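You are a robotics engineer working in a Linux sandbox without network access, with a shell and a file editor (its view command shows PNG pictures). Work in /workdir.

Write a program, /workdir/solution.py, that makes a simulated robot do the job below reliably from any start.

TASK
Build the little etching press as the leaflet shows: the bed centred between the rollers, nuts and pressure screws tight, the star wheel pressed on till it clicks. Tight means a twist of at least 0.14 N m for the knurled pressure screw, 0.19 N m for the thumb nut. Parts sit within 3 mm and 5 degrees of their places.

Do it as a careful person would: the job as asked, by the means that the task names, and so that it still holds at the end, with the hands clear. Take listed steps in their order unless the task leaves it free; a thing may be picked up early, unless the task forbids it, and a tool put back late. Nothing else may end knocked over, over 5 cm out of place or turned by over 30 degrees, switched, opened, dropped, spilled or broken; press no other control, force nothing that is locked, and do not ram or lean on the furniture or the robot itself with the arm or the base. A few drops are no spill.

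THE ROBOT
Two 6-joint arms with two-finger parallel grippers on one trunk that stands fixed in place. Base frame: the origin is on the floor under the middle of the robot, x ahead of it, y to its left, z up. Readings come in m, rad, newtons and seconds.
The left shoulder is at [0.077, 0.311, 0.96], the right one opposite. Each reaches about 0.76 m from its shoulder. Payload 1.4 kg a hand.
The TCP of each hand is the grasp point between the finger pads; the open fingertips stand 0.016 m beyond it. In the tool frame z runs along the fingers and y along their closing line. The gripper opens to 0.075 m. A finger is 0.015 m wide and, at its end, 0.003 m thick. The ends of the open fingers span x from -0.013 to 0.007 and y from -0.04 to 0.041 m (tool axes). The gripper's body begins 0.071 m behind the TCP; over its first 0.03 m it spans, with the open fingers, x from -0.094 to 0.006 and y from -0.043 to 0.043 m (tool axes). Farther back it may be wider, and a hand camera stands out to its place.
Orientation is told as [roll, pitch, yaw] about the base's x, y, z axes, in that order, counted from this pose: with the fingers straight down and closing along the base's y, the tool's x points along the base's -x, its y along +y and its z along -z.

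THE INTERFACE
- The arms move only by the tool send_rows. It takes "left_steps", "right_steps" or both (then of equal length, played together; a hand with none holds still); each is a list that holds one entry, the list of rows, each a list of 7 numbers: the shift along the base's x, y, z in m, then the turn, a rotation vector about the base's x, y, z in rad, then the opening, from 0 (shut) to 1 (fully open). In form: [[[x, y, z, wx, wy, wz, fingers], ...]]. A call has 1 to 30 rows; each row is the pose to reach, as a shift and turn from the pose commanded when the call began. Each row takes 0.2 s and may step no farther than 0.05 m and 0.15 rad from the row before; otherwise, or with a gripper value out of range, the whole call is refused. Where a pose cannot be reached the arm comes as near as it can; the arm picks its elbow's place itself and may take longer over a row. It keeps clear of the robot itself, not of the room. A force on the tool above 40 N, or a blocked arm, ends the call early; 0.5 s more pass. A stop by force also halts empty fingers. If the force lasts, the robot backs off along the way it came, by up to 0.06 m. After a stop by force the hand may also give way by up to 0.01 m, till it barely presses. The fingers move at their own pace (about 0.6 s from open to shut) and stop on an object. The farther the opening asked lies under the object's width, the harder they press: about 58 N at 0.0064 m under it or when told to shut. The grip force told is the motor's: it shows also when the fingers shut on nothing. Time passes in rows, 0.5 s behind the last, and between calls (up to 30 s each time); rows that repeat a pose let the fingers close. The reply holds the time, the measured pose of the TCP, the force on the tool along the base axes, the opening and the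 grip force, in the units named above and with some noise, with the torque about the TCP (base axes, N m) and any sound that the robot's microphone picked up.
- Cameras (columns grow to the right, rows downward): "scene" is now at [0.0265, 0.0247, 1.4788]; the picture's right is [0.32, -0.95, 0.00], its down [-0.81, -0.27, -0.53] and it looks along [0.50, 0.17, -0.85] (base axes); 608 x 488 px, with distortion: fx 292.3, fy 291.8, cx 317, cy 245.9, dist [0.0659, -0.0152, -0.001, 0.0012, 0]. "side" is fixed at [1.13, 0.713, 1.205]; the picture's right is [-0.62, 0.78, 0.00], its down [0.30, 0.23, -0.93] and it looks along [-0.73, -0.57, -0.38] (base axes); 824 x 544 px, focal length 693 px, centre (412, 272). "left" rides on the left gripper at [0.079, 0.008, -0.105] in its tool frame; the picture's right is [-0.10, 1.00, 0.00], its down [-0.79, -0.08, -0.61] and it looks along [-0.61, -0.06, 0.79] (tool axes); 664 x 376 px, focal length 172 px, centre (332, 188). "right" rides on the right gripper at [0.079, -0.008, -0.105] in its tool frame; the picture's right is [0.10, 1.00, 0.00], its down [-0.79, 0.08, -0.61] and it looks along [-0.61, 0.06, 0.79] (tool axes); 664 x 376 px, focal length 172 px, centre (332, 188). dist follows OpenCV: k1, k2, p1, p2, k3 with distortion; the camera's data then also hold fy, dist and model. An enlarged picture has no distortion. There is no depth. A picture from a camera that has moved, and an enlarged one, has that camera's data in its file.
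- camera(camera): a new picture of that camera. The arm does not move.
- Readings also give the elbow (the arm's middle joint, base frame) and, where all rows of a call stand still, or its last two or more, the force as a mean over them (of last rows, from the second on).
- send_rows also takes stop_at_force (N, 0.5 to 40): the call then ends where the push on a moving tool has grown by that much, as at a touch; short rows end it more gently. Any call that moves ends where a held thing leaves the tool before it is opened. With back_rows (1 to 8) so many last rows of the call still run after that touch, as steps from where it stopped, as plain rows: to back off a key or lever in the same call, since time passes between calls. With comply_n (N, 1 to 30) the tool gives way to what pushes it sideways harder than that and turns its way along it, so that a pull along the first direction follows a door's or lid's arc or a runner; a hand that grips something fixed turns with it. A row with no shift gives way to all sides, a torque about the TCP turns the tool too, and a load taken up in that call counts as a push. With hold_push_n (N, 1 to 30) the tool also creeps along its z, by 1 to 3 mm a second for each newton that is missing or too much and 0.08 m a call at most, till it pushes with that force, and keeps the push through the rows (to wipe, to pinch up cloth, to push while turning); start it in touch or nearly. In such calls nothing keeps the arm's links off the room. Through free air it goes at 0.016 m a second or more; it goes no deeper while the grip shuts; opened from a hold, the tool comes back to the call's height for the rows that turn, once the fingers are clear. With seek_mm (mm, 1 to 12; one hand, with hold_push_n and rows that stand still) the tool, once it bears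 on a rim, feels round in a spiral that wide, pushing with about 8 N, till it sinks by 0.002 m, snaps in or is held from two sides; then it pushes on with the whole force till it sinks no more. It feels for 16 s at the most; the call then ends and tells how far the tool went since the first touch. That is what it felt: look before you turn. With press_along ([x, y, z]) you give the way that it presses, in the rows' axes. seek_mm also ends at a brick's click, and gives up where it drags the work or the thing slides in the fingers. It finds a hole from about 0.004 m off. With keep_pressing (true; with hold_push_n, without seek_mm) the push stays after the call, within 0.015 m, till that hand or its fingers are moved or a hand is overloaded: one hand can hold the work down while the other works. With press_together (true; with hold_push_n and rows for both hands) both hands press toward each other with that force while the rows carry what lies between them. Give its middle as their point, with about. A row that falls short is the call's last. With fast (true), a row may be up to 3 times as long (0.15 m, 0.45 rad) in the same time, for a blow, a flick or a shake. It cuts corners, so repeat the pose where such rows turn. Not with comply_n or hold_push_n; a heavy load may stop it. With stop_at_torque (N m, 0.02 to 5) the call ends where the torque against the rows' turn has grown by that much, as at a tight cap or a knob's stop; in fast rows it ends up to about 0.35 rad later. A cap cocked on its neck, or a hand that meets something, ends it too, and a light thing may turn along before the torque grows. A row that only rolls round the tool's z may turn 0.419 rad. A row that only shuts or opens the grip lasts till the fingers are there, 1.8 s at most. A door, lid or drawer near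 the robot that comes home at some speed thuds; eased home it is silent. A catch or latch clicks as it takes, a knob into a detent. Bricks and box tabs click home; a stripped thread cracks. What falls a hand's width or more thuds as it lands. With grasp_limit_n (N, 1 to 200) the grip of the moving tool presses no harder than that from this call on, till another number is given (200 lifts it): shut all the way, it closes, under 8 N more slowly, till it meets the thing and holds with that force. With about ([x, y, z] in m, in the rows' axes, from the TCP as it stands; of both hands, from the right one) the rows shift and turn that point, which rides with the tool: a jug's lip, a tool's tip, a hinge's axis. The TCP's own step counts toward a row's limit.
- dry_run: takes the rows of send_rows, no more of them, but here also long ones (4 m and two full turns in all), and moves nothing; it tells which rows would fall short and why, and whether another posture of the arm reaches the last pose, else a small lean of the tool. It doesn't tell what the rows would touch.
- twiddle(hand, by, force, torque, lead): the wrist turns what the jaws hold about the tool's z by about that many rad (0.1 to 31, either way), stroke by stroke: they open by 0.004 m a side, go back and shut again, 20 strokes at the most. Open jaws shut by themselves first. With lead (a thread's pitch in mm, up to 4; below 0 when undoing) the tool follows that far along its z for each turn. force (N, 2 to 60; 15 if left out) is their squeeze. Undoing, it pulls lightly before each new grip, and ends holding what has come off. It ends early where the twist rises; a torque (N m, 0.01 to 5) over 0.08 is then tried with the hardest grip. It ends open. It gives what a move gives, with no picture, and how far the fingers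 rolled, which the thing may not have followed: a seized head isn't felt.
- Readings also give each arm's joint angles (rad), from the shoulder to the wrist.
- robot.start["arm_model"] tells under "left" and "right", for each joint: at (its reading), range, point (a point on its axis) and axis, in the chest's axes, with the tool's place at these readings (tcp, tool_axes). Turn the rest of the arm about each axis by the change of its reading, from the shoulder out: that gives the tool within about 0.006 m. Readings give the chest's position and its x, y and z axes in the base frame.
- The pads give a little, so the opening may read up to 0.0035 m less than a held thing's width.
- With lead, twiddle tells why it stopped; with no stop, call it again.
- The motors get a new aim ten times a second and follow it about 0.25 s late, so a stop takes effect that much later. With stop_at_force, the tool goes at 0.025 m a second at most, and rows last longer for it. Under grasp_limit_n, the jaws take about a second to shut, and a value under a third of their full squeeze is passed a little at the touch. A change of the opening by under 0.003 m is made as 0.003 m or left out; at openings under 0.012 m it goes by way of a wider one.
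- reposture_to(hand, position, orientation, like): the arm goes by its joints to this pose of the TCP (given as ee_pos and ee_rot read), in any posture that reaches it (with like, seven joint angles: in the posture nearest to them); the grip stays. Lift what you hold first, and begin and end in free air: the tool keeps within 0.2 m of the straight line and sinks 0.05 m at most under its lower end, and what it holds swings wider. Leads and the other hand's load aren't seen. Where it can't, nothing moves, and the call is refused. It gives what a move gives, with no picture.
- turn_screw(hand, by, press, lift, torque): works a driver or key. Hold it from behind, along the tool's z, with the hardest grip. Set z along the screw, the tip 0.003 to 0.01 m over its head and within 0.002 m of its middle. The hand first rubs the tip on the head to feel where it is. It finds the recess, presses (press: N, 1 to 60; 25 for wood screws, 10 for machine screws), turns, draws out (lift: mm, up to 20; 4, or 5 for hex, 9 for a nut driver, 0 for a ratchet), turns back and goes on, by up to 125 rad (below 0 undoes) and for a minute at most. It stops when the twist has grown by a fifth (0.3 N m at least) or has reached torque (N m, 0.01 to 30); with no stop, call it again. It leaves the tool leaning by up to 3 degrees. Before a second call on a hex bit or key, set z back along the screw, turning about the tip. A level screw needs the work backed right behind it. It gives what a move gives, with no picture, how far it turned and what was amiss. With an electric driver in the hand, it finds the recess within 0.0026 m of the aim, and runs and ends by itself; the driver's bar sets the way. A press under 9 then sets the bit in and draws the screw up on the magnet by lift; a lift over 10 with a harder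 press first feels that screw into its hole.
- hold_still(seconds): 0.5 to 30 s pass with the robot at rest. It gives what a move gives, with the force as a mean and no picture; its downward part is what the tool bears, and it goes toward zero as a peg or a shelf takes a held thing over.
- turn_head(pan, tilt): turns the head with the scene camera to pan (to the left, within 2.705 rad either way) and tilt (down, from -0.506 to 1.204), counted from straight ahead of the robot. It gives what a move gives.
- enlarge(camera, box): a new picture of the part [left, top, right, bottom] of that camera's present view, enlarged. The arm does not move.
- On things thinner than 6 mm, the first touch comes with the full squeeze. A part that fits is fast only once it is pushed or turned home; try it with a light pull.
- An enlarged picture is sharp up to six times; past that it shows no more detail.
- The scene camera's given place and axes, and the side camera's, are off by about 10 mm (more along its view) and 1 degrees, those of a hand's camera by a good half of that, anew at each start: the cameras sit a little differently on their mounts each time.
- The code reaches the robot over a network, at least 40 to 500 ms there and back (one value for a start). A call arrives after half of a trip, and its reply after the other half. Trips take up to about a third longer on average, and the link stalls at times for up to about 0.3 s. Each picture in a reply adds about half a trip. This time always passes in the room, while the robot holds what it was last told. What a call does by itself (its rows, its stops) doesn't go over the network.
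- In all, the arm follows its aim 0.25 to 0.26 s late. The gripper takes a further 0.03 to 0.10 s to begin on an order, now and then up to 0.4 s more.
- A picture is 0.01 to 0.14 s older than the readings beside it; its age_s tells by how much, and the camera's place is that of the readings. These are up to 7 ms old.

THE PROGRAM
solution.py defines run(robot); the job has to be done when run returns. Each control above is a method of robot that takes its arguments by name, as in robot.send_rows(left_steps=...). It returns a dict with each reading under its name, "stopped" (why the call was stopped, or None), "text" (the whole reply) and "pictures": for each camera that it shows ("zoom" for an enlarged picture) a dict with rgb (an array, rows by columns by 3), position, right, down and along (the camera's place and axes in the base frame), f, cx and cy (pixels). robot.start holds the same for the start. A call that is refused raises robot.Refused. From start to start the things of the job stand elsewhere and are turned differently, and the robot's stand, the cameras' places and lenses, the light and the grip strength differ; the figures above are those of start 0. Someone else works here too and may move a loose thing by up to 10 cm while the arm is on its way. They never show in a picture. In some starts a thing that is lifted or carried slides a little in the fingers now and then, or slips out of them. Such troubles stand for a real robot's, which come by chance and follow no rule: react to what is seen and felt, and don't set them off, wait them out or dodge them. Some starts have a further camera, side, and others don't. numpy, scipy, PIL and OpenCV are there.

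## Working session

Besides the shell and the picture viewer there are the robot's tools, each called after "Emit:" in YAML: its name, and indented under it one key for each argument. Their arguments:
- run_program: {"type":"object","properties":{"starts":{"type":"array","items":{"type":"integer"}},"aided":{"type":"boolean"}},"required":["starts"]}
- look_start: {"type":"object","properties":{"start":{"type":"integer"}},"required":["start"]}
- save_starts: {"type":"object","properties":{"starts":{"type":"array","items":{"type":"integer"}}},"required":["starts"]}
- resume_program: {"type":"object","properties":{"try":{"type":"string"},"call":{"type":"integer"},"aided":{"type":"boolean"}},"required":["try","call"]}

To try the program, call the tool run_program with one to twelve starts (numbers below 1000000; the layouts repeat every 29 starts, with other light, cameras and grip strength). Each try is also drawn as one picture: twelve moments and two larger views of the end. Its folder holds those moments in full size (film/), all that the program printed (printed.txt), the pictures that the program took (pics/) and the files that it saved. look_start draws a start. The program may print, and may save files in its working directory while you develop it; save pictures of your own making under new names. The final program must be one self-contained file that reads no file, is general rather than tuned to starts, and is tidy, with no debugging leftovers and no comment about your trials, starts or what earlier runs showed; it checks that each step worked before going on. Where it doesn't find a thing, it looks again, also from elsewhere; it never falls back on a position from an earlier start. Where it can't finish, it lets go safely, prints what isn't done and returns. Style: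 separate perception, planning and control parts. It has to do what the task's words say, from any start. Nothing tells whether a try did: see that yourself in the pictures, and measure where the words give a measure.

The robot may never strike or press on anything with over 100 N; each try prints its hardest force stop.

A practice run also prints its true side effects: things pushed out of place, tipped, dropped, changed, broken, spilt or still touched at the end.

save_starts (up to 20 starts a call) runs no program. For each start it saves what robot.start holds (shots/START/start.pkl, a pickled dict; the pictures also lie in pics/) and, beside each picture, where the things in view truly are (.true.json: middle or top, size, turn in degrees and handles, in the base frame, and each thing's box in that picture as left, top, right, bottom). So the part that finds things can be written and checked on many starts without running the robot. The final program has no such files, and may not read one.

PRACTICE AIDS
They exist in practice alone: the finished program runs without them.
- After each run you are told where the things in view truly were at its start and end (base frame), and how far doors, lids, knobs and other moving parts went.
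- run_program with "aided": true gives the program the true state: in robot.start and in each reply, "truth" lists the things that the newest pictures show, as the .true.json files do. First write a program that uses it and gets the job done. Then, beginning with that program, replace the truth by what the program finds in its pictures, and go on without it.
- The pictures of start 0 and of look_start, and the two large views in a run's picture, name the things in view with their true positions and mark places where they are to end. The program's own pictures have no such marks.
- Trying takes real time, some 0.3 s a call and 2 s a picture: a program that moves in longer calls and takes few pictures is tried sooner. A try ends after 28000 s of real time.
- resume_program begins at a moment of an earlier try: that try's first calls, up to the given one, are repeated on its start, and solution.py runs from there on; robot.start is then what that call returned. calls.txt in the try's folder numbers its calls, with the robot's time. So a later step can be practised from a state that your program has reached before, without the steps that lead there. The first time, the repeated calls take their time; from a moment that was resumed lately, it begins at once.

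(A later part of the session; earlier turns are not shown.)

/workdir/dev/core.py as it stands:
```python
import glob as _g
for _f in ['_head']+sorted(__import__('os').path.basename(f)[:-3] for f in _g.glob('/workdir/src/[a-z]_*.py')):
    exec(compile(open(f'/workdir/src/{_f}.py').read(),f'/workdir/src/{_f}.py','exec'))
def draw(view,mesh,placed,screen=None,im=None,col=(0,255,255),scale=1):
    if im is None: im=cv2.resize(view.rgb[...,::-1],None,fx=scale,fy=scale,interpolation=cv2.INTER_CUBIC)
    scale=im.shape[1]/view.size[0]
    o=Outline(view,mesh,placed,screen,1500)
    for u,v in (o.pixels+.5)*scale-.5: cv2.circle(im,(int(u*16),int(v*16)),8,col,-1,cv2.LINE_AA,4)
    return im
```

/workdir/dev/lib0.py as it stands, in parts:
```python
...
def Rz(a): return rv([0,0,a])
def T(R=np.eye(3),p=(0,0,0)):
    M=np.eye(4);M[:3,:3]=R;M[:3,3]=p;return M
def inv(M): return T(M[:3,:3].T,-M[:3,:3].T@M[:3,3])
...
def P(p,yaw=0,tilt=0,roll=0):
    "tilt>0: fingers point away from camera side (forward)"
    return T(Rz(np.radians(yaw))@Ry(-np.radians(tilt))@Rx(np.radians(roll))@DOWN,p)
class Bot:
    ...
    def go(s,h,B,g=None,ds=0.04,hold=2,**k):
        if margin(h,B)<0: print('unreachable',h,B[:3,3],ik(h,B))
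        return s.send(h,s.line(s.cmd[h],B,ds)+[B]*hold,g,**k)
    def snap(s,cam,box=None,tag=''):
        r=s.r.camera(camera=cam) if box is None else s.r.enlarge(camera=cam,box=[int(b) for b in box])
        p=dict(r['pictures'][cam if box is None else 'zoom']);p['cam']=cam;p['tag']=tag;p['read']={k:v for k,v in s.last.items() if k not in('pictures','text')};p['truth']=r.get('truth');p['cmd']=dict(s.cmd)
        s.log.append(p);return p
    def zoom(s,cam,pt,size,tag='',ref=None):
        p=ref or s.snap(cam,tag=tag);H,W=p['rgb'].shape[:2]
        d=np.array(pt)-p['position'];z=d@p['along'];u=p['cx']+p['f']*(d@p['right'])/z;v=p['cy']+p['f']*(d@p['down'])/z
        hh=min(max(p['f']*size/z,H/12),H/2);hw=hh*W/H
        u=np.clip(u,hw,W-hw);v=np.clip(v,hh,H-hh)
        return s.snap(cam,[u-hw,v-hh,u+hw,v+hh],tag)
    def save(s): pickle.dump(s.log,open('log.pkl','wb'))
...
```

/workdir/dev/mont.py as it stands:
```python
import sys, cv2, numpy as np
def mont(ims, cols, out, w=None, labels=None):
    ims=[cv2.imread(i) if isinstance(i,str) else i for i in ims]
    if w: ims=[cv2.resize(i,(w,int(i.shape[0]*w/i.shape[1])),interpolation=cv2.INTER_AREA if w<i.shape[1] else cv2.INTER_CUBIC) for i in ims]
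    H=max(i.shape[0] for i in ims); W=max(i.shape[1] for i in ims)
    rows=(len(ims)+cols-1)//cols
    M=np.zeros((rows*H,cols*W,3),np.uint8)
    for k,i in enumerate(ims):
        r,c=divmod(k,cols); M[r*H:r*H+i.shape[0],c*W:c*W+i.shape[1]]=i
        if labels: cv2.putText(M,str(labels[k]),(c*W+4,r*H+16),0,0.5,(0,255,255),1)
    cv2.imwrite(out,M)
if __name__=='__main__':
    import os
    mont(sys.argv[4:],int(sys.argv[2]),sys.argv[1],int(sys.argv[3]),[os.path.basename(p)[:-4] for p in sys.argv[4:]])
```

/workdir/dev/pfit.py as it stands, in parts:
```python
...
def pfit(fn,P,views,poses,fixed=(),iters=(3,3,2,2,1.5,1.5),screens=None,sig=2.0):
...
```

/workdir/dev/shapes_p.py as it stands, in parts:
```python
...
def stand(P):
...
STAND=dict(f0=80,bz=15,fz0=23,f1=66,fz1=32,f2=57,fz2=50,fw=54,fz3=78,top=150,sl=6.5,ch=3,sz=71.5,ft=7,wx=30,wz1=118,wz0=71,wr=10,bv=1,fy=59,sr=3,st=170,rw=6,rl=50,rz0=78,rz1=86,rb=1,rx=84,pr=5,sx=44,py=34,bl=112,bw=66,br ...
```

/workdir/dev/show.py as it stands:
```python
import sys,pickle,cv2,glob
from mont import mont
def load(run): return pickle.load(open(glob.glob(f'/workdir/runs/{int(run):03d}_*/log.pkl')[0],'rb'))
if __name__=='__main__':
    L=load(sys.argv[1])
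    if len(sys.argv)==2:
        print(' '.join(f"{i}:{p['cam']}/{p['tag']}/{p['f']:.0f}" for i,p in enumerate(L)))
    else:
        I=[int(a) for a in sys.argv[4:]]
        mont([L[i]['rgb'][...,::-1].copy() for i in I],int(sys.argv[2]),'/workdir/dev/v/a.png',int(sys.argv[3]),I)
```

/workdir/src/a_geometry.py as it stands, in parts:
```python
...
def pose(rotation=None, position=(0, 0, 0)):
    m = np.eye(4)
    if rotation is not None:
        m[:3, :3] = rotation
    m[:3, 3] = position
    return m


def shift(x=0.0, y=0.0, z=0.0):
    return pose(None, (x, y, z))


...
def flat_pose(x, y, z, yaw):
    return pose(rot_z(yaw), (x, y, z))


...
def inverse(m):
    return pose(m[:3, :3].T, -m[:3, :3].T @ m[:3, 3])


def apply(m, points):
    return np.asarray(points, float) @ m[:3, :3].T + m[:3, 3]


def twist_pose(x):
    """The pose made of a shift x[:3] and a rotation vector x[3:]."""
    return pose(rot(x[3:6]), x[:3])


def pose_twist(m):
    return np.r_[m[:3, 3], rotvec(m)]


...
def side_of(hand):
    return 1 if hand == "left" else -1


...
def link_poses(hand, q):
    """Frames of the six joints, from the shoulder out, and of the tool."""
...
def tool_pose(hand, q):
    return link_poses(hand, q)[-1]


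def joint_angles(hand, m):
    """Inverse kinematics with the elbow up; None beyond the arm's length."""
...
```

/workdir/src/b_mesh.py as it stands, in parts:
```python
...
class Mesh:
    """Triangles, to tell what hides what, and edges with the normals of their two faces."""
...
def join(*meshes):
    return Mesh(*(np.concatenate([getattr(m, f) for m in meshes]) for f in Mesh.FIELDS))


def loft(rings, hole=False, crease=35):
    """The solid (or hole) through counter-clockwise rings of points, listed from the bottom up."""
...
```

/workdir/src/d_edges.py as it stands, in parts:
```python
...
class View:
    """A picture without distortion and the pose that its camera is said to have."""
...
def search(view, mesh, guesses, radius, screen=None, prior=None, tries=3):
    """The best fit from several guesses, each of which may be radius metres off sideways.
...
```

```bash
cd /workdir/dev; cat > m3.py <<'E'
from shapes_p import *; import pickle,time
STAND.update(f0=80,bz=14.5,fz0=23.5,f1=66,fz1=33.6,f2=57.2,fz2=51,fw=54,fz3=79,top=149.7,sl=6.4,ch=3,sz=71.3,wz1=117.4,wz0=71.5,wr=11.1,bv=.9,sr=2.9,rl=46.2,rz0=82.4,rz1=88.9,rb=0.0,pr=4.8,br=6.7,bz0=2.5,bb=1.1)
mesh=stand(STAND)
if __name__=='__main__':
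  out={}
  for s,S in ((0,flat_pose(0.424,0.134,0.74,5*DEG)),(10,flat_pose(0.404,0.039,0.74,-8*DEG))):
    L=pickle.load(open(f'../runs/006_start{s}/log.pkl','rb'))
    for i,p in enumerate(L):
        if p['tag'] not in('stand','again'): continue
        v=View(p);g=inverse(v.told)@S
        G=[pose(rot([0,0,w]))@g for w in (0,.05,-.05)]
        f=search(v,mesh,G,0.04)
        h=p['cam'];r=p['read']
        tool=pose(Rotation.from_euler('xyz',r[h+'_ee_rot']).as_matrix()@FINGERS_DOWN,r[h+'_ee_pos'])
        out.setdefault((s,h),[]).append(dict(i=i,tag=p['tag'],tool=tool,told=v.told,placed=f.placed,score=f.score,info=f.information,S=S,cmd=p['cmd'][h]))
    print([np.round([d['score'] for d in out[s,h]],2) for h in HANDS])
  pickle.dump(out,open('kin_data.pkl','wb'))
E
python3 m3.py; cat > m4.py <<'E'
from core import *; import pickle
np.set_printoptions(precision=1,suppress=True,linewidth=200)
D=pickle.load(open('kin_data.pkl','rb'))
for (s,h),ds in D.items():
    ds=[d for d in ds if d['score']>0.55]
    mount=inverse(ds[0]['tool'])@ds[0]['told']
    Q=np.array([joint_angles(h,d['tool']) for d in ds])
    def res(x):
        return np.concatenate([pose_twist(inverse(ds[0]['S']@twist_pose(x[12:18]))@tool_pose(h,q+x[:6])@mount@twist_pose(x[6:12])@d['placed'])*[1e3,1e3,1e3,200,200,200] for q,d in zip(Q,ds)]+[x[:6]*30,x[6:9]*200,x[9:12]*100,x[12:]*[2e3,2e3,1e4,1e4,1e4,300]])
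    r=least_squares(res,np.zeros(18),loss='soft_l1');print(s,h,len(ds),r.x*1e3,np.abs(r.fun[:-18]).reshape(-1,6).mean(0))
    if (s,h)==(0,'left'):
      print(mount.round(4).tolist())
      for q,d in list(zip(Q,ds))[:30]:
        t=ds[0]['S']@inverse(d['placed'])@inverse(mount@twist_pose(r.x[6:12]));qt=joint_angles(h,t)
        print(d['tag'][0],(q*57.3).round(0),((qt-q)*1e3).round(0) if qt is not None else None)
E
python3 m4.py
```

```text
[array([0.79, 0.5 , 0.47, 0.76, 0.82, 0.79, 0.78, 0.78, 0.8 , 0.79, 0.8 ,
       0.78, 0.84, 0.77, 0.76, 0.77, 0.78, 0.48, 0.77, 0.73, 0.83, 0.82,
       0.82, 0.81, 0.77, 0.83, 0.68, 0.78, 0.78, 0.77, 0.77, 0.77, 0.78,
       0.8 , 0.68, 0.78, 0.75, 0.82, 0.79, 0.82, 0.78, 0.82, 0.79, 0.78,
       0.8 , 0.7 , 0.72, 0.74]), array([0.77, 0.79, 0.77, 0.8 , 0.77, 0.74, 0.75, 0.74, 0.76, 0.79, 0.79,
       0.76, 0.53, 0.74, 0.75, 0.76, 0.77, 0.77, 0.4 , 0.75, 0.76, 0.75,
       0.75, 0.74, 0.8 , 0.74, 0.78, 0.75, 0.73, 0.77, 0.76, 0.76, 0.75,
       0.76, 0.76, 0.76, 0.73, 0.74, 0.74, 0.75, 0.66, 0.73, 0.78, 0.75,
       0.79, 0.77, 0.77, 0.78])]
[array([0.73, 0.46, 0.74, 0.73, 0.77, 0.73, 0.74, 0.75, 0.77, 0.74, 0.73,
       0.7 , 0.74, 0.75, 0.74, 0.74, 0.71, 0.73, 0.71, 0.76, 0.77, 0.73,
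       0.73, 0.72, 0.73, 0.75, 0.78, 0.71, 0.7 , 0.72, 0.73, 0.72, 0.72,
       0.76, 0.73, 0.74, 0.71, 0.7 , 0.71, 0.7 , 0.72, 0.76, 0.72, 0.71,
       0.78, 0.71, 0.72, 0.72]), array([0.75, 0.76, 0.82, 0.78, 0.75, 0.81, 0.81, 0.81, 0.78, 0.78, 0.79,
       0.79, 0.78, 0.73, 0.73, 0.74, 0.77, 0.78, 0.8 , 0.75, 0.76, 0.81,
       0.8 , 0.8 , 0.76, 0.77, 0.79, 0.44, 0.77, 0.74, 0.33, 0.33, 0.74,
       0.74, 0.76, 0.78, 0.79, 0.77, 0.77, 0.78, 0.74, 0.76, 0.76, 0.81,
       0.77, 0.74, 0.73, 0.74])]
0 left 45 [-13.4  -2.2  -2.9 -98.8 -11.5   4.6   0.1  -5.8  -3.7  12.9   7.2   4.1  25.1  -0.5   0.   -0.    0.    1.8] [0.8 1.  0.6 0.5 0.7 0.6]
[[-0.0963, -0.7876, -0.6086, 0.0796], [0.9953, -0.0757, -0.0596, 0.0087], [0.0008, -0.6115, 0.7912, -0.1065], [0.0, 0.0, 0.0, 1.0]]
s [ 14.  -1. 100.  48.  84. -44.] [  9. -92.  78. -91.   2.  24.]
s [ 12.   9.  93.  82.  66. -92.] [  16.  -96.  102. -122.   -5.   31.]
s [ 49. -30. 127.  44. 106.  19.] [107. -56.  17. -38.  75.  98.]
s [ 60. -13. 113.  70. 105. -46.] [ 91. -35.  22. -61.  18. 109.]
a [ 61. -13. 111.  71. 106. -46.] [ 95. -35.  20. -58.  17. 108.]
a [ 60. -12. 112.  70. 105. -47.] [ 89. -36.  23. -62.  17. 106.]
s [ 23.  -0.  94.  81.  81. -73.] [  36.  -87.   77. -103.    0.   50.]
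s [19. -9. 97. 66. 99.  8.] [ 31. -92.  65. -76.  11.  39.]
s [ 44.   0. 108.  60. 101. -52.] [ 51. -61.  54. -83.   9.  70.]
s [ 39.   5.  87.  75. 116.   6.] [ 52. -71.  67. -74.  11.  67.]
s [ 28. -40. 132.  48.  80. -41.] [ 76. -99.  26. -44.  46.  70.]
s [  6.  16.  90.  69.  62. -88.] [   4.  -99.  114. -126.   -5.   18.]
a [  6.  16.  90.  70.  62. -88.] [   4.  -98.  115. -128.   -6.   18.]
a [  5.  16.  90.  69.  61. -89.] [  -2.  -96.  113. -124.   -8.   15.]
s [ 20. -44. 137.  35.  98.  -4.] [  50. -110.   20.  -14.   39.   43.]
s [ 33.  14.  79.  72.  99. -64.] [  37.  -79.   90. -106.    6.   47.]
s [ 49.   3.  96.  72.  97. -38.] [ 61. -48.  45. -87.  12.  78.]
s [ 21. -13. 116.  50.  92.  51.] [  38. -101.   70.  -77.   18.   43.]
s [ 51.  36.  63.  81. 111.   8.] [  36.  -71.  114. -127.   -1.   58.]
a [ 51.  36.  63.  82. 112.   8.] [  41.  -70.  111. -125.    0.   59.]
a [ 51.  36.  63.  81. 111.   7.] [  37.  -71.  113. -126.   -0.   58.]
s [ -8.   2. 102.  57.  61. -27.] [-22. -96.  90. -95. -19.  -7.]
s [ 12.  41.  51.  80.  61. -74.] [  -1.  -80.  144. -161.   -6.   16.]
s [ 41. -15. 112.  48.  97.  50.] [ 42. -51.  22. -55.  16.  59.]
s [34. 10. 84. 77. 91. -5.] [  42.  -85.   92. -111.    3.   52.]
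s [ -6.  19.  85.  81.  54. -67.] [ -17.  -98.  122. -124.  -11.   -8.]
s [ -8.  26.  75.  74.  63. -54.] [ -16. -107.  147. -141.  -14.   -4.]
a [ -8.  26.  74.  74.  65. -52.] [ -17. -108.  149. -142.  -14.   -3.]
a [ -8.  27.  74.  73.  63. -54.] [ -21. -107.  149. -143.  -14.   -4.]
s [  2. -13. 110.  49.  66. -55.] [ -5. -95.  60. -72.  -4.  13.]
0 right 46 [ -1.2   6.6   5.3  28.4  20.  -46.9   2.6   6.5  -6.   -9.1  -2.9  -9.   -7.1  -2.3   0.    0.    0.   -0.3] [1.  1.  0.7 0.3 0.4 0.5]
10 left 47 [  3.2  -3.2  10.  -46.    0.5   2.5  -6.4   9.   -7.1   0.8  -1.4   1.1   7.   -0.1   0.   -0.    0.   -6.1] [0.5 0.8 0.8 0.5 0.6 0.5]
10 right 45 [  9.8  -2.6  -1.6 -48.7  18.5 -65.3   0.4   3.2  -2.4  -0.7   2.   -2.2  10.8   0.8   0.   -0.    0.    4.9] [1.  0.9 0.4 0.4 0.4 0.5]
```

```bash
cd /workdir/dev; cat > m5.py <<'E'
from core import *; import pickle
np.set_printoptions(precision=1,suppress=True,linewidth=200)
MOUNT={}
for h in HANDS:
    ms=[]
    for s in range(29):
        st=pickle.load(open(f'../shots/{s}/start.pkl','rb'))
        tool=pose(Rotation.from_euler('xyz',st[h+'_ee_rot']).as_matrix()@FINGERS_DOWN,st[h+'_ee_pos'])
        ms.append(pose_twist(inverse(tool)@View(st['pictures'][h]).told))
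    ms=np.array(ms);MOUNT[h]=twist_pose(ms.mean(0));print(h,ms.mean(0).round(5).tolist(),ms.std(0)*1e3)
D=pickle.load(open('kin_data.pkl','rb'))
def torques(h,q):
    Ls=link_poses(h,q)
    masses=[(1,(0,0,.13),1.3),(2,(.12,0,.05),1.0),(3,(0.02,0,-.04),.45),(4,(0,0,-0.02),.4),(5,(-0.005,0,-.09),.7)]
    ax=[-side_of(h)*EZ,EY,EY,EY,side_of(h)*EX,side_of(h)*EZ];t=np.zeros(6)
    for k,c,m in masses:
        c=apply(Ls[k],c)
        for j in range(k+1): t[j]+=np.cross(c-Ls[j][:3,3],[0,0,-9.81*m])@(Ls[j][:3,:3]@ax[j])
    return t
if __name__=='__main__':
 for (s,h),ds in D.items():
    ds=[d for d in ds if d['score']>0.65];mount=MOUNT[h]
    Q=np.array([joint_angles(h,d['told']@inverse(mount)) for d in ds]);TQ=np.array([torques(h,q) for q in Q])
    for mode in ('off','off+S','comp','comp+gain','comp+sign','comp+sign+S','base','all'):
        def res(x):
            out=[]
            for q,t,d in zip(Q,TQ,ds):
                qq=q+x[:6]
                if 'comp' in mode or mode=='all': qq=qq+x[18:24]*t
                if 'gain' in mode or mode=='all': qq=qq+x[24:30]*(q-Q.mean(0))
                if 'sign' in mode or mode=='all': qq=qq+x[30:36]*np.tanh(t/0.03)
                S=ds[0]['S']@twist_pose(x[12:18]*(1 if mode in('base','all') else [1,1,0,0,0,1] if 'S' in mode else [.01,.01,0,0,0,1]))
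                out.append(pose_twist(inverse(S@shift(0,0,.12))@tool_pose(h,qq)@mount@twist_pose(x[6:12])@d['placed']@shift(0,0,.12))*[1e3,1e3,1e3,200,200,200])
            return np.concatenate(out+[x*10])
        r=least_squares(res,np.zeros(36));print(s,h,mode,r.fun[:-36].reshape(-1,6).std(0).round(2).tolist())
        if mode in('comp+sign','all'): print('   ',*(r.x*1e3).reshape(-1,6))
E
python3 m5.py
```

```text
left [0.07956, 0.00853, -0.10597, -0.49638, -0.54733, 1.60166] [1.1 0.2 1.3 1.1 1.4 0.9]
right [0.07937, -0.00771, -0.10562, -0.53348, -0.48365, 1.41519] [0.5 0.2 0.5 1.5 1.2 0.9]
0 left off [1.39, 0.97, 1.45, 0.56, 1.23, 0.6]
0 left off+S [1.36, 0.93, 0.92, 0.52, 1.23, 0.59]
0 left comp [1.48, 1.08, 1.06, 0.69, 1.49, 0.63]
0 left comp+gain [1.33, 1.01, 1.08, 0.69, 1.47, 0.97]
0 left comp+sign [1.47, 1.09, 1.06, 0.71, 1.48, 0.64]
    [  14.7  -16.1   44.1 -116.8  -14.5    3.3] [-0.6 -2.1 -7.9 13.8 11.5  4.7] [1256.  -709.9    0.    -0.     0.   -24.7] [ 0.   1.7 -9.5  6.  11.2 -1.4] [-0. -0. -0. -0. -0.  0.] [  0.  -16.1  44.1  -0.3  -0.    7.3]
0 left comp+sign+S [1.34, 0.82, 0.86, 0.49, 1.27, 0.6]
0 left base [1.37, 0.84, 0.89, 0.43, 1.23, 0.59]
0 left all [1.24, 0.73, 0.77, 0.4, 1.26, 0.56]
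    [ -3.8   1.2  -1.1 -98.8 -13.4   4.2] [ 0.8 -7.4 -2.5 12.   8.9  1.5] [21.7 -3.9 -6.4  1.5 11.7 -6.7] [-0.   1.2 -0.2 -0.2  5.4 -2.8] [-4.1 -0.   6.7  0.4 -9.   1.9] [-0.   1.2 -1.1  0.6  0.4  1.2]
0 right off [1.0, 0.99, 0.93, 0.39, 1.09, 0.62]
0 right off+S [1.05, 0.93, 0.79, 0.46, 1.07, 0.62]
0 right comp [0.98, 0.99, 0.7, 0.46, 1.12, 0.58]
0 right comp+gain [0.86, 1.03, 0.6, 0.47, 1.1, 0.59]
0 right comp+sign [0.93, 0.97, 0.72, 0.46, 1.12, 0.55]
    [ -5.6   9.6 -11.   14.8  21.2 -24.8] [  0.1   5.   -5.1 -12.7   7.8 -25.3] [-312.4 -312.2   -0.     0.     0.    -8.6] [ 0.  -0.5  1.7 10.3 -1.7 -0.6] [ 0.  0.  0. -0. -0.  0.] [  0.    9.6 -11.   14.8   2.2   1. ]
0 right comp+sign+S [0.96, 0.89, 0.67, 0.41, 1.08, 0.55]
0 right base [0.95, 0.96, 0.72, 0.29, 1.07, 0.56]
0 right all [0.89, 0.89, 0.53, 0.25, 1.03, 0.43]
    [  0.4  -2.3   7.7  19.9  19.7 -23.5] [ -0.    5.9  -6.1 -11.3   7.6 -23.8] [-12.6  -5.6  -2.1  -7.8  15.6  -3.2] [ -0.    2.   -4.5  16.6 -35.8  -0. ] [  1.4  -0.2  10.4   7.3 -22.9   1.9] [-0.  -2.3  7.7 19.9  2.1  0.5]
10 left off [0.65, 0.86, 1.09, 0.54, 0.48, 0.65]
10 left off+S [0.62, 0.95, 0.92, 0.54, 0.52, 0.65]
10 left comp [0.73, 0.76, 0.89, 0.59, 0.63, 0.64]
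10 left comp+gain [0.72, 0.78, 0.88, 0.56, 0.58, 0.64]
10 left comp+sign [0.72, 0.75, 0.89, 0.6, 0.62, 0.64]
    [ 11.9  -9.6  29.3 -28.7  -0.5  -1.1] [-6.   9.8 -8.4  1.2 -2.3  0.5] [ 294.1 -163.5    0.    -0.    -0.   -17.7] [-0.   1.  -5.9  5.4  0.9 -0.1] [ 0.  0. -0.  0. -0. -0.] [  0.   -9.6  29.3 -27.1   0.7   1.8]
10 left comp+sign+S [0.64, 0.82, 0.85, 0.57, 0.57, 0.65]
10 left base [0.55, 0.82, 0.4, 0.3, 0.29, 0.51]
10 left all [0.5, 0.75, 0.23, 0.21, 0.2, 0.45]
    [ -1.7   6.4   1.2 -26.6  -4.9   1.7] [-4.7  6.5 -5.3 -0.5 -4.1 -4.6] [ 5.9  0.5 -9.2 -4.1 19.3 -3.2] [-0.  -0.   1.5  5.7 17.6  0.4] [-2.9  6.3  1.1  2.8  2.1 -0.6] [  0.    6.4   1.2 -27.6   1.    0.4]
10 right off [0.93, 0.71, 0.58, 0.36, 0.35, 0.53]
10 right off+S [0.95, 0.73, 0.41, 0.31, 0.29, 0.53]
10 right comp [0.88, 0.73, 0.33, 0.43, 0.29, 0.48]
10 right comp+gain [0.88, 0.73, 0.32, 0.37, 0.29, 0.48]
10 right comp+sign [0.85, 0.71, 0.31, 0.45, 0.31, 0.48]
    [ 27.  -13.3  11.9 -27.6  21.1 -33.9] [ -3.    2.8  -2.2  -3.4  23.7 -24.1] [228.2 296.7   0.   -0.    0.   20.4] [-0.   1.3 -1.6  7.   4.6  1.1] [-0. -0.  0. -0.  0.  0.] [ -0.  -13.3  11.9 -28.    1.9   3.4]
10 right comp+sign+S [0.87, 0.69, 0.29, 0.3, 0.23, 0.49]
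10 right base [0.95, 0.72, 0.38, 0.3, 0.29, 0.52]
10 right all [0.83, 0.67, 0.28, 0.23, 0.21, 0.46]
    [  5.7  -4.7  -0.3 -27.1  20.7 -33.6] [ -3.4   2.6  -0.8  -0.4  23.9 -23.4] [10.7 -2.3 -4.7 -6.3  6.8 -0.9] [ 0.   1.   1.2  4.1 31.9  0.4] [-2.7 -1.2  0.  -0.6 13.2 -1. ] [  0.   -4.7  -0.3 -27.2   1.9  -1.1]
```

```bash
cd /workdir
cat > solution.py <<'E'
import sys; sys.path.insert(0,'/workdir/dev')
from lib0 import *
def run(robot):
    b=Bot(robot);h='left'
    side=robot.start['pictures']['side']
    sd=side['position'];print(sd)
    b.go('right',P((0.28,-0.42,0.99),0,10))
    for g in (1,.5,0.1):
      for yaw,tilt,roll in ((0,20,0),(-60,0,0),(35,0,0),(30,60,0),(-55,0,40)):
        M=P((0.38,0.38,0.88),yaw,tilt,roll)
        b.go(h,M,g,hold=4)
        b.zoom('side',M[:3,3]-0.04*M[:3,2],0.085,'gripper',ref=side)
        if yaw in(0,-60): b.snap(h,[180,140,484,312],'fingers')
    t=[t for t in b.truth if t['name']=='press stand'][0];S=T(Rz(np.radians(t['yaw']+90)),t['centre'][:2]+[0.74])
    def G(x,y,z,**k): return S@P((x,y,z),**k)
    b.go(h,G(-0.14,0,0.22,tilt=25),0);b.go(h,G(-0.05,0,0.15,tilt=25));b.go(h,G(-0.05,0,0.09,tilt=25))
    for x in np.arange(-0.06,-0.17,-0.01):
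        r=b.go(h,G(x,0,0.09,tilt=25),hold=3);print(round(x,3),(inv(S)@b.pose(h))[:3,3].round(4),r['left_contact_force'])
    b.go(h,G(-0.125,0,0.09,tilt=25));b.go(h,G(-0.125,0,0.2,tilt=25))
    b.save()
E
```

```text
(no output)
```

Emit:
run_program:
  starts: [12]
  aided: true

```text
start 12: the program ran to its end; ended at 81 s after 54 calls; force stops 0; side effects: none; picture: runs/007_start12/film.png
truly, at the start (base frame, m): press stand middle [0.56, 0.033, 0.825], turned 93.0 degrees; long drive roller middle [0.344, 0.372, 0.765], turned 8.0 degrees; short pressure roller middle [0.42, 0.381, 0.765], turned 169.0 degrees; press bed middle [0.486, 0.192, 0.751], turned -96.0 degrees; bearing block middle [0.534, -0.338, 0.754], turned 172.0 degrees; bridge middle [0.674, 0.351, 0.748], turned -143.0 degrees; bearing block middle [0.39, -0.098, 0.754], turned -33.0 degrees; bridge middle [0.538, 0.359, 0.748], turned 20.0 degrees; knurled pressure screw middle [0.643, -0.287, 0.768], turned -80.0 degrees; thumb nut middle [0.399, -0.193, 0.747], turned -16.0 degrees; thumb nut middle [0.316, -0.24, 0.747], turned -89.0 degrees; knurled pressure screw middle [0.654, -0.346, 0.768], turned -80.0 degrees; thumb nut middle [0.419, -0.378, 0.747], turned -102.0 degrees; thumb nut middle [0.373, -0.267, 0.747], turned 9.0 degrees; star wheel middle [0.532, -0.143, 0.754], turned -45.0 degrees; roller cradle middle [0.382, 0.383, 0.747], turned -92.0 degrees
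truly, at the end (base frame, m): press stand middle [0.56, 0.033, 0.825], turned 93.0 degrees; long drive roller middle [0.344, 0.372, 0.765], turned 8.0 degrees; short pressure roller middle [0.42, 0.381, 0.765], turned 169.0 degrees; press bed middle [0.486, 0.192, 0.751], turned -96.0 degrees; bearing block middle [0.534, -0.338, 0.754], turned 172.0 degrees; bridge middle [0.674, 0.351, 0.748], turned -143.0 degrees; bearing block middle [0.39, -0.098, 0.754], turned -33.0 degrees; bridge middle [0.538, 0.359, 0.748], turned 20.0 degrees; knurled pressure screw middle [0.643, -0.287, 0.768], turned -80.0 degrees; thumb nut middle [0.399, -0.193, 0.747], turned -16.0 degrees; thumb nut middle [0.316, -0.24, 0.747], turned -89.0 degrees; knurled pressure screw middle [0.654, -0.346, 0.768], turned -80.0 degrees; thumb nut middle [0.419, -0.378, 0.747], turned -102.0 degrees; thumb nut middle [0.373, -0.267, 0.747], turned 9.0 degrees; star wheel middle [0.532, -0.143, 0.754], turned -45.0 degrees; leaflet middle [0.834, 0.039, 0.873], turned -86.0 degrees
[ 0.2364 -0.8474  1.0813]
unreachable left [0.69980813 0.04032703 0.96      ] None
unreachable left [0.60993148 0.0356168  0.89      ] None
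unreachable left [0.60993148 0.0356168  0.83      ] None
unreachable left [0.61991777 0.03614016 0.83      ] None
-0.06 [ 0.0572 -0.1388  0.0641] [-1.9, 0.5, 0.2]
unreachable left [0.62990407 0.03666352 0.83      ] None
-0.07 [ 0.0477 -0.1365  0.0644] [-3.0, 1.0, -0.8]
unreachable left [0.63989036 0.03718688 0.83      ] None
-0.08 [ 0.0379 -0.1371  0.064 ] [-1.9, 0.8, -0.1]
unreachable left [0.64987666 0.03771024 0.83      ] None
-0.09 [ 0.0288 -0.1371  0.0636] [-2.1, 1.4, 0.1]
unreachable left [0.65986295 0.0382336  0.83      ] None
-0.1 [ 0.0195 -0.1376  0.064 ] [-3.5, 1.1, -0.4]
unreachable left [0.66984925 0.03875696 0.83      ] None
-0.11 [ 0.0193 -0.1395  0.0622] [-5.7, 0.9, 0.8]
unreachable left [0.67983554 0.03928031 0.83      ] None
-0.12 [ 0.0191 -0.1413  0.0609] [-8.1, 1.8, 1.8]
unreachable left [0.68982184 0.03980367 0.83      ] None
-0.13 [ 0.0191 -0.1434  0.0599] [-9.4, 3.3, 1.8]
unreachable left [0.69980813 0.04032703 0.83      ] None
-0.14 [ 0.0181 -0.1463  0.0578] [-11.4, 3.9, 2.0]
unreachable left [0.70979443 0.04085039 0.83      ] None
-0.15 [-0.0216 -0.146   0.063 ] [-4.0, 2.9, 0.9]
unreachable left [0.71978073 0.04137375 0.83      ] None
-0.16 [-0.0418 -0.1433  0.0666] [-3.5, 0.3, 0.5]
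unreachable left [0.72976702 0.04189711 0.83      ] None
-0.17 [-0.0461 -0.1431  0.0664] [-5.5, 2.8, 1.2]
unreachable left [0.68482869 0.03954199 0.83      ] None
unreachable left [0.68482869 0.03954199 0.94      ] None
```

```bash
cd /workdir; cat > solution.py <<'E'
import sys; sys.path.insert(0,'/workdir/dev')
from lib0 import *
def run(robot):
    b=Bot(robot);h='left'
    b.go('right',P((0.28,-0.42,0.99),0,10))
    t=[t for t in b.truth if t['name']=='press stand'][0];S=T(Rz(np.radians(t['yaw']%180-90)),t['centre'][:2]+[0.74])
    def G(x,y,z,**k): return S@P((x,y,z),**k)
    b.go(h,G(-0.14,0,0.24,tilt=25),0);b.go(h,G(-0.05,0,0.15,tilt=25));b.go(h,G(-0.05,0,0.085,tilt=25))
    for x in np.arange(-0.07,-0.21,-0.015):
        r=b.go(h,G(x,0,0.085,tilt=25),hold=3);print(round(x,3),(inv(S)@b.pose(h))[:3,3].round(4),r['left_contact_force'])
        if r['stopped']: break
    M=b.pose(h);M[0,3]+=0.02;b.go(h,M);M=M.copy();M[2,3]+=0.1;b.go(h,M)
E
python3 dev/show.py 7 4 480 0 2 3 5 1 9 10 17
```

```text
(no output)
```

Emit:
run_program:
  starts: [12]
  aided: true

```text
start 12: the program ran to its end; ended at 26 s after 16 calls; force stops 0; side effects: none; picture: runs/008_start12/film.png
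truly, at the start (base frame, m): press stand middle [0.56, 0.033, 0.825], turned 93.0 degrees; long drive roller middle [0.344, 0.372, 0.765], turned 8.0 degrees; short pressure roller middle [0.42, 0.381, 0.765], turned 169.0 degrees; press bed middle [0.486, 0.192, 0.751], turned -96.0 degrees; bearing block middle [0.534, -0.338, 0.754], turned 172.0 degrees; bridge middle [0.674, 0.351, 0.748], turned -143.0 degrees; bearing block middle [0.39, -0.098, 0.754], turned -33.0 degrees; bridge middle [0.538, 0.359, 0.748], turned 20.0 degrees; knurled pressure screw middle [0.643, -0.287, 0.768], turned -80.0 degrees; thumb nut middle [0.399, -0.193, 0.747], turned -16.0 degrees; thumb nut middle [0.316, -0.24, 0.747], turned -89.0 degrees; knurled pressure screw middle [0.654, -0.346, 0.768], turned -80.0 degrees; thumb nut middle [0.419, -0.378, 0.747], turned -102.0 degrees; thumb nut middle [0.373, -0.267, 0.747], turned 9.0 degrees; star wheel middle [0.532, -0.143, 0.754], turned -45.0 degrees; roller cradle middle [0.382, 0.383, 0.747], turned -92.0 degrees
truly, at the end (base frame, m): press stand middle [0.556, 0.033, 0.825], turned 93.0 degrees; long drive roller middle [0.344, 0.372, 0.765], turned 8.0 degrees; short pressure roller middle [0.42, 0.381, 0.765], turned 169.0 degrees; press bed middle [0.486, 0.192, 0.751], turned -96.0 degrees; bearing block middle [0.534, -0.338, 0.754], turned 172.0 degrees; bridge middle [0.674, 0.351, 0.748], turned -143.0 degrees; bearing block middle [0.39, -0.098, 0.754], turned -33.0 degrees; bridge middle [0.538, 0.359, 0.748], turned 20.0 degrees; knurled pressure screw middle [0.643, -0.287, 0.768], turned -80.0 degrees; thumb nut middle [0.399, -0.193, 0.747], turned -16.0 degrees; thumb nut middle [0.316, -0.24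, 0.747], turned -89.0 degrees; knurled pressure screw middle [0.654, -0.346, 0.768], turned -80.0 degrees; thumb nut middle [0.419, -0.378, 0.747], turned -102.0 degrees; thumb nut middle [0.373, -0.267, 0.747], turned 9.0 degrees; star wheel middle [0.532, -0.143, 0.754], turned -45.0 degrees; roller cradle middle [0.382, 0.383, 0.747], turned -92.0 degrees
-0.07 [-0.063   0.0044  0.075 ] [4.1, -1.0, -0.5]
-0.085 [-0.066   0.0028  0.0817] [5.2, -1.1, 0.2]
-0.1 [-0.0693  0.0018  0.087 ] [7.5, -1.2, -1.4]
-0.115 [-0.0721  0.0016  0.0897] [8.9, -0.5, -0.5]
-0.13 [-0.0773  0.0002  0.0954] [10.2, 0.4, -0.7]
-0.145 [-0.0844 -0.0013  0.1012] [11.2, -0.6, -1.0]
-0.16 [-0.1556 -0.003   0.0879] [0.2, 0.4, -0.1]
-0.175 [-0.1729  0.002   0.076 ] [1.6, -1.0, -0.6]
-0.19 [-0.1911  0.0031  0.0769] [2.1, -1.2, -1.4]
-0.205 [-0.2066  0.0021  0.0779] [0.9, -1.1, -0.5]
```

View /workdir/dev/v/a.png

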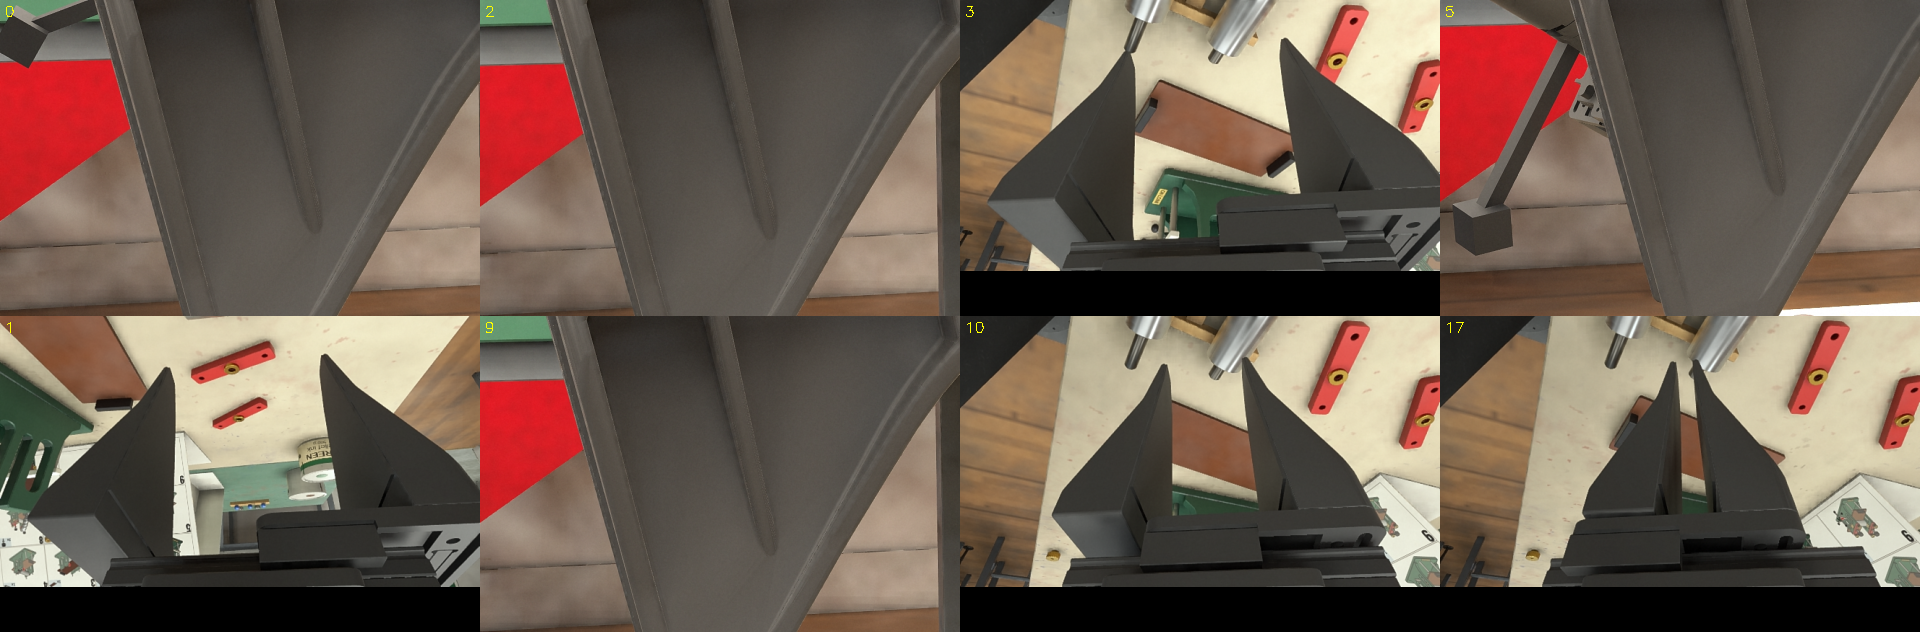

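```bash
cd /workdir; cat > solution.py <<'E'
import sys; sys.path.insert(0,'/workdir/dev')
from lib0 import *
def run(robot):
    b=Bot(robot);h='left'
    side=robot.start['pictures']['side']
    b.go('right',P((0.28,-0.42,0.99),0,10))
    for g in (1,.3):
      for yaw,tilt,roll in ((-68,0,0),(22,20,0),(22,60,0),(-68,0,20),(-20,30,0)):
        M=P((0.38,0.42,0.88),yaw,tilt,roll)
        b.go(h,M,g,hold=4)
        b.zoom('side',M[:3,3]-0.05*M[:3,2],0.075,'gripper',ref=side)
        if yaw in(-20,): b.snap(h,[180,140,484,312],'fingers')
    t=[t for t in b.truth if t['name']=='press stand'][0];S=T(Rz(np.radians(t['yaw']%180-90)),t['centre'][:2]+[0.74])
    def G(x,y,z,**k): return S@P((x,y,z),**k)
    b.go(h,G(-0.13,0.2,0.22,tilt=35),0);b.go(h,G(-0.13,0,0.2,tilt=35));b.go(h,G(-0.13,0,0.08,tilt=35))
    for x in np.arange(-0.10,0.08,0.02):
        r=b.go(h,G(x,0,0.075,tilt=35),hold=3);print(round(x,3),(inv(S)@b.pose(h))[:3,3].round(4),r['left_contact_force'])
        if r['stopped']: break
    M=b.pose(h);M[0,3]-=0.04;b.go(h,M);M=M.copy();M[2,3]+=0.1;b.go(h,M)
    b.save()
E
```

```text
(no output)
```

Emit:
run_program:
  starts: [0]
  aided: true

```text
start 0: the program ran to its end; ended at 56 s after 33 calls; force stops 1, the hardest at 42 N; side effects: none; picture: runs/009_start0/film.png
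truly, at the start (base frame, m): press stand middle [0.424, 0.134, 0.825], turned 95.0 degrees; long drive roller middle [0.345, 0.425, 0.765], turned 6.0 degrees; short pressure roller middle [0.422, 0.432, 0.765], turned 167.0 degrees; press bed middle [0.495, 0.295, 0.751], turned -90.0 degrees; bearing block middle [0.317, -0.131, 0.754], turned -45.0 degrees; bridge middle [0.649, 0.407, 0.748], turned -15.0 degrees; bearing block middle [0.497, -0.239, 0.754], turned -16.0 degrees; bridge middle [0.523, 0.562, 0.748], turned 83.0 degrees; knurled pressure screw middle [0.611, -0.204, 0.768], turned -98.0 degrees; thumb nut middle [0.388, -0.128, 0.747], turned -110.0 degrees; thumb nut middle [0.37, -0.072, 0.747], turned -68.0 degrees; knurled pressure screw middle [0.603, -0.263, 0.768], turned -98.0 degrees; thumb nut middle [0.426, -0.184, 0.747], turned -81.0 degrees; thumb nut middle [0.439, -0.259, 0.747], turned -118.0 degrees; star wheel middle [0.511, -0.046, 0.754], turned -39.0 degrees; roller cradle middle [0.384, 0.435, 0.747], turned -94.0 degrees
truly, at the end (base frame, m): press stand middle [0.424, 0.134, 0.825], turned 95.0 degrees; long drive roller middle [0.345, 0.425, 0.765], turned 6.0 degrees; short pressure roller middle [0.422, 0.432, 0.765], turned 167.0 degrees; press bed middle [0.495, 0.295, 0.751], turned -90.0 degrees; bearing block middle [0.317, -0.131, 0.754], turned -45.0 degrees; bridge middle [0.649, 0.407, 0.748], turned -15.0 degrees; bearing block middle [0.497, -0.239, 0.754], turned -16.0 degrees; bridge middle [0.523, 0.562, 0.748], turned 83.0 degrees; knurled pressure screw middle [0.611, -0.204, 0.768], turned -98.0 degrees; thumb nut middle [0.388, -0.128, 0.747], turned -110.0 degrees; thumb nut middle [0.37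, -0.072, 0.747], turned -68.0 degrees; knurled pressure screw middle [0.603, -0.263, 0.768], turned -98.0 degrees; thumb nut middle [0.426, -0.184, 0.747], turned -81.0 degrees; thumb nut middle [0.439, -0.259, 0.747], turned -118.0 degrees; star wheel middle [0.511, -0.046, 0.754], turned -39.0 degrees; roller cradle middle [0.384, 0.435, 0.747], turned -94.0 degrees
-0.1 [-0.1062  0.0067  0.0796] [-2.1, 0.3, 0.7]
-0.08 [-0.0969  0.007   0.0782] [-8.3, 2.1, 6.0]
-0.06 [-0.0966  0.0062  0.08  ] [-17.9, 2.5, 17.4]
-0.04 [-0.0965  0.006   0.0824] [-24.3, 2.0, 26.1]
STOP stopped in row 3 (left hand): the force on the tool passed its limit at 42 N (the readings are from after the stop); the commanded pose is now the measured one
-0.02 [-0.0991  0.0049  0.0829] [0.4, -0.7, 1.2]
```

```bash
cd /workdir; python3 dev/show.py 9 3 640 0 1 2 3 6 10
```

```text
(no output)
```

View /workdir/dev/v/a.png

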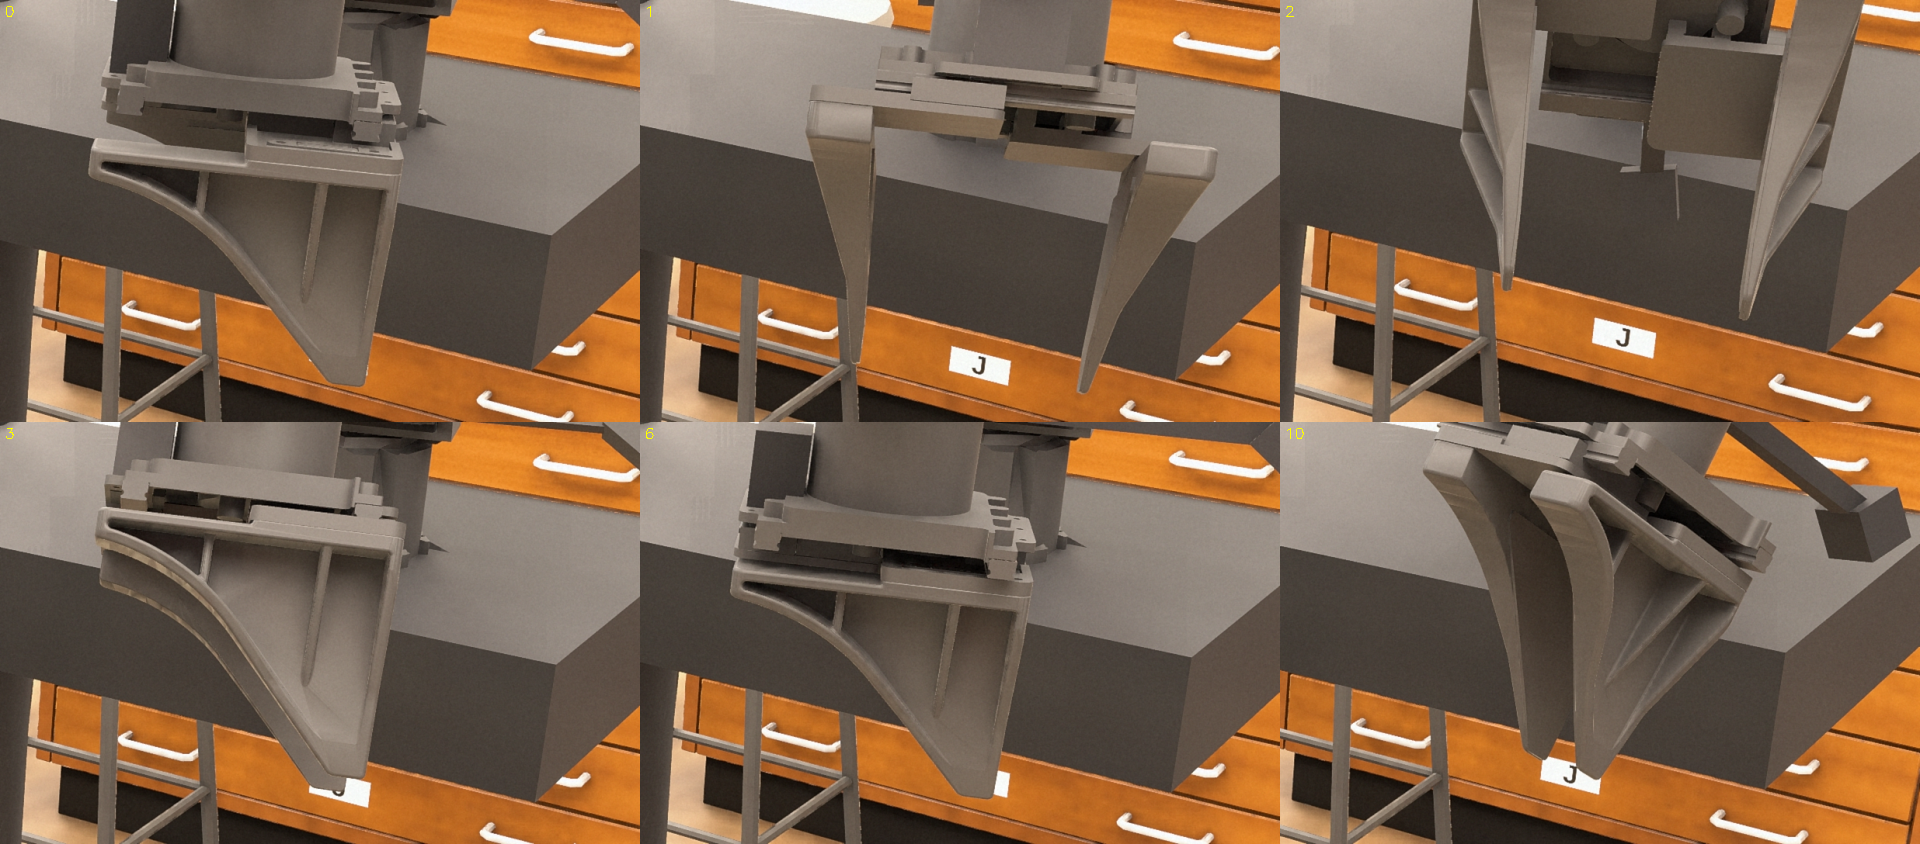

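```bash
cd /workdir/dev; cat >> shapes_p.py <<'E'
ZS=[-64,-58,-52,-44,-34,-20,-6,4,16]
def finger(P):
    rings=[]
    for i,z in enumerate([P['zb']]+ZS):
        j=max(i-1,0)
        lo=P[f'l{j}'];hi=P['h0']+(P['h1']-P['h0'])*(z-16)/(-80)
        t=np.interp(z,[-62,P['zk'],16],[P['t2'],P['t1'],P['t0']]);y=P['y0']+P['y1']*(z-16)/-80
        rings.append(np.array([(hi,y+t,z),(lo,y+t,z),(lo,y,z),(hi,y,z)])/1000)
    return loft(rings)
def mirror(m):
    f=np.array([1,-1,1]);return Mesh(m.corners*f,m.normals*f,m.signs,m.ends*f,m.sides*f,m.sharp)
def fingers(P,w):
    f=finger(P).at(shift(0,w/2));return join(f,mirror(f))
FING=dict(zb=-69,l0=-88,l1=-78,l2=-62,l3=-50,l4=-41,l5=-30,l6=-20,l7=-13,l8=-5,h0=5,h1=15,t2=22,t1=6,t0=3,zk=-8,y0=0,y1=0)
E
cat > m6.py <<'E'
from shapes_p import *; from pfit import pfit; from show import load; from mont import mont
L=load(9);I=[0,1,2,3,4];V=[View(L[i]) for i in I];ps=[]
fn=lambda P:fingers(P,0.0749)
mesh=fn(FING)
for i,v in zip(I,V):
    r=L[i]['read'];h='left';tool=pose(Rotation.from_euler('xyz',r[h+'_ee_rot']).as_matrix()@FINGERS_DOWN,r[h+'_ee_pos'])
    tool=tool_pose(h,joint_angles(h,tool)+np.array([-3.8,1.2,-1.1,-95,-13.4,4.2])*1e-3)
    g=inverse(v.told)@tool
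    f=search(v,mesh,[g@pose(rot(w)) for w in [np.zeros(3)]+[s*0.05*e for s in(1,-1) for e in np.eye(3)]],0.03);ps.append(f.placed);print(f.score,(pose_twist(inverse(g)@f.placed)*1e3).round(1))
P,ps=pfit(fn,FING,V,ps,fixed=('h0',),iters=(8,8,6,6,4,4,3,3,2,2,2),sig=4)
mesh=fn(P)
mont([draw(V[i],mesh,ps[i]) for i in (0,1,3,4)],2,'v/a.png',700)
E
python3 m6.py
```

```text
0.4608325696687116 [17.9  1.6 -3.  -7.5  9.  -8.1]
0.36659580787234797 [ -0.8  12.2 -15.5  15.8  93.1  34.7]
0.4683820142875323 [ -7.   12.5 -14.3 -41.2  -1.7   6.1]
0.4126280479593256 [ 14.4   1.4 -17.2  42.7  49.   13.7]
0.3678528521296603 [  5.    4.7 -15.5 -52.3  37.6   2.9]
[0.57, 0.53, 0.6, 0.54, 0.39]
zb=-68.68, l0=-90.34(~0.4), l1=-78.86(~0.4), l2=-63.68(~0.3), l3=-51.99(~0.3), l4=-42.46, l5=-30.96, l6=-19.83, l7=-14.20, l8=-4.37(~0.3), h1=8.47, t2=23.20, t1=6.85, t0=4.62, zk=-8.73(~0.7), y0=0.10, y1=4.59
```

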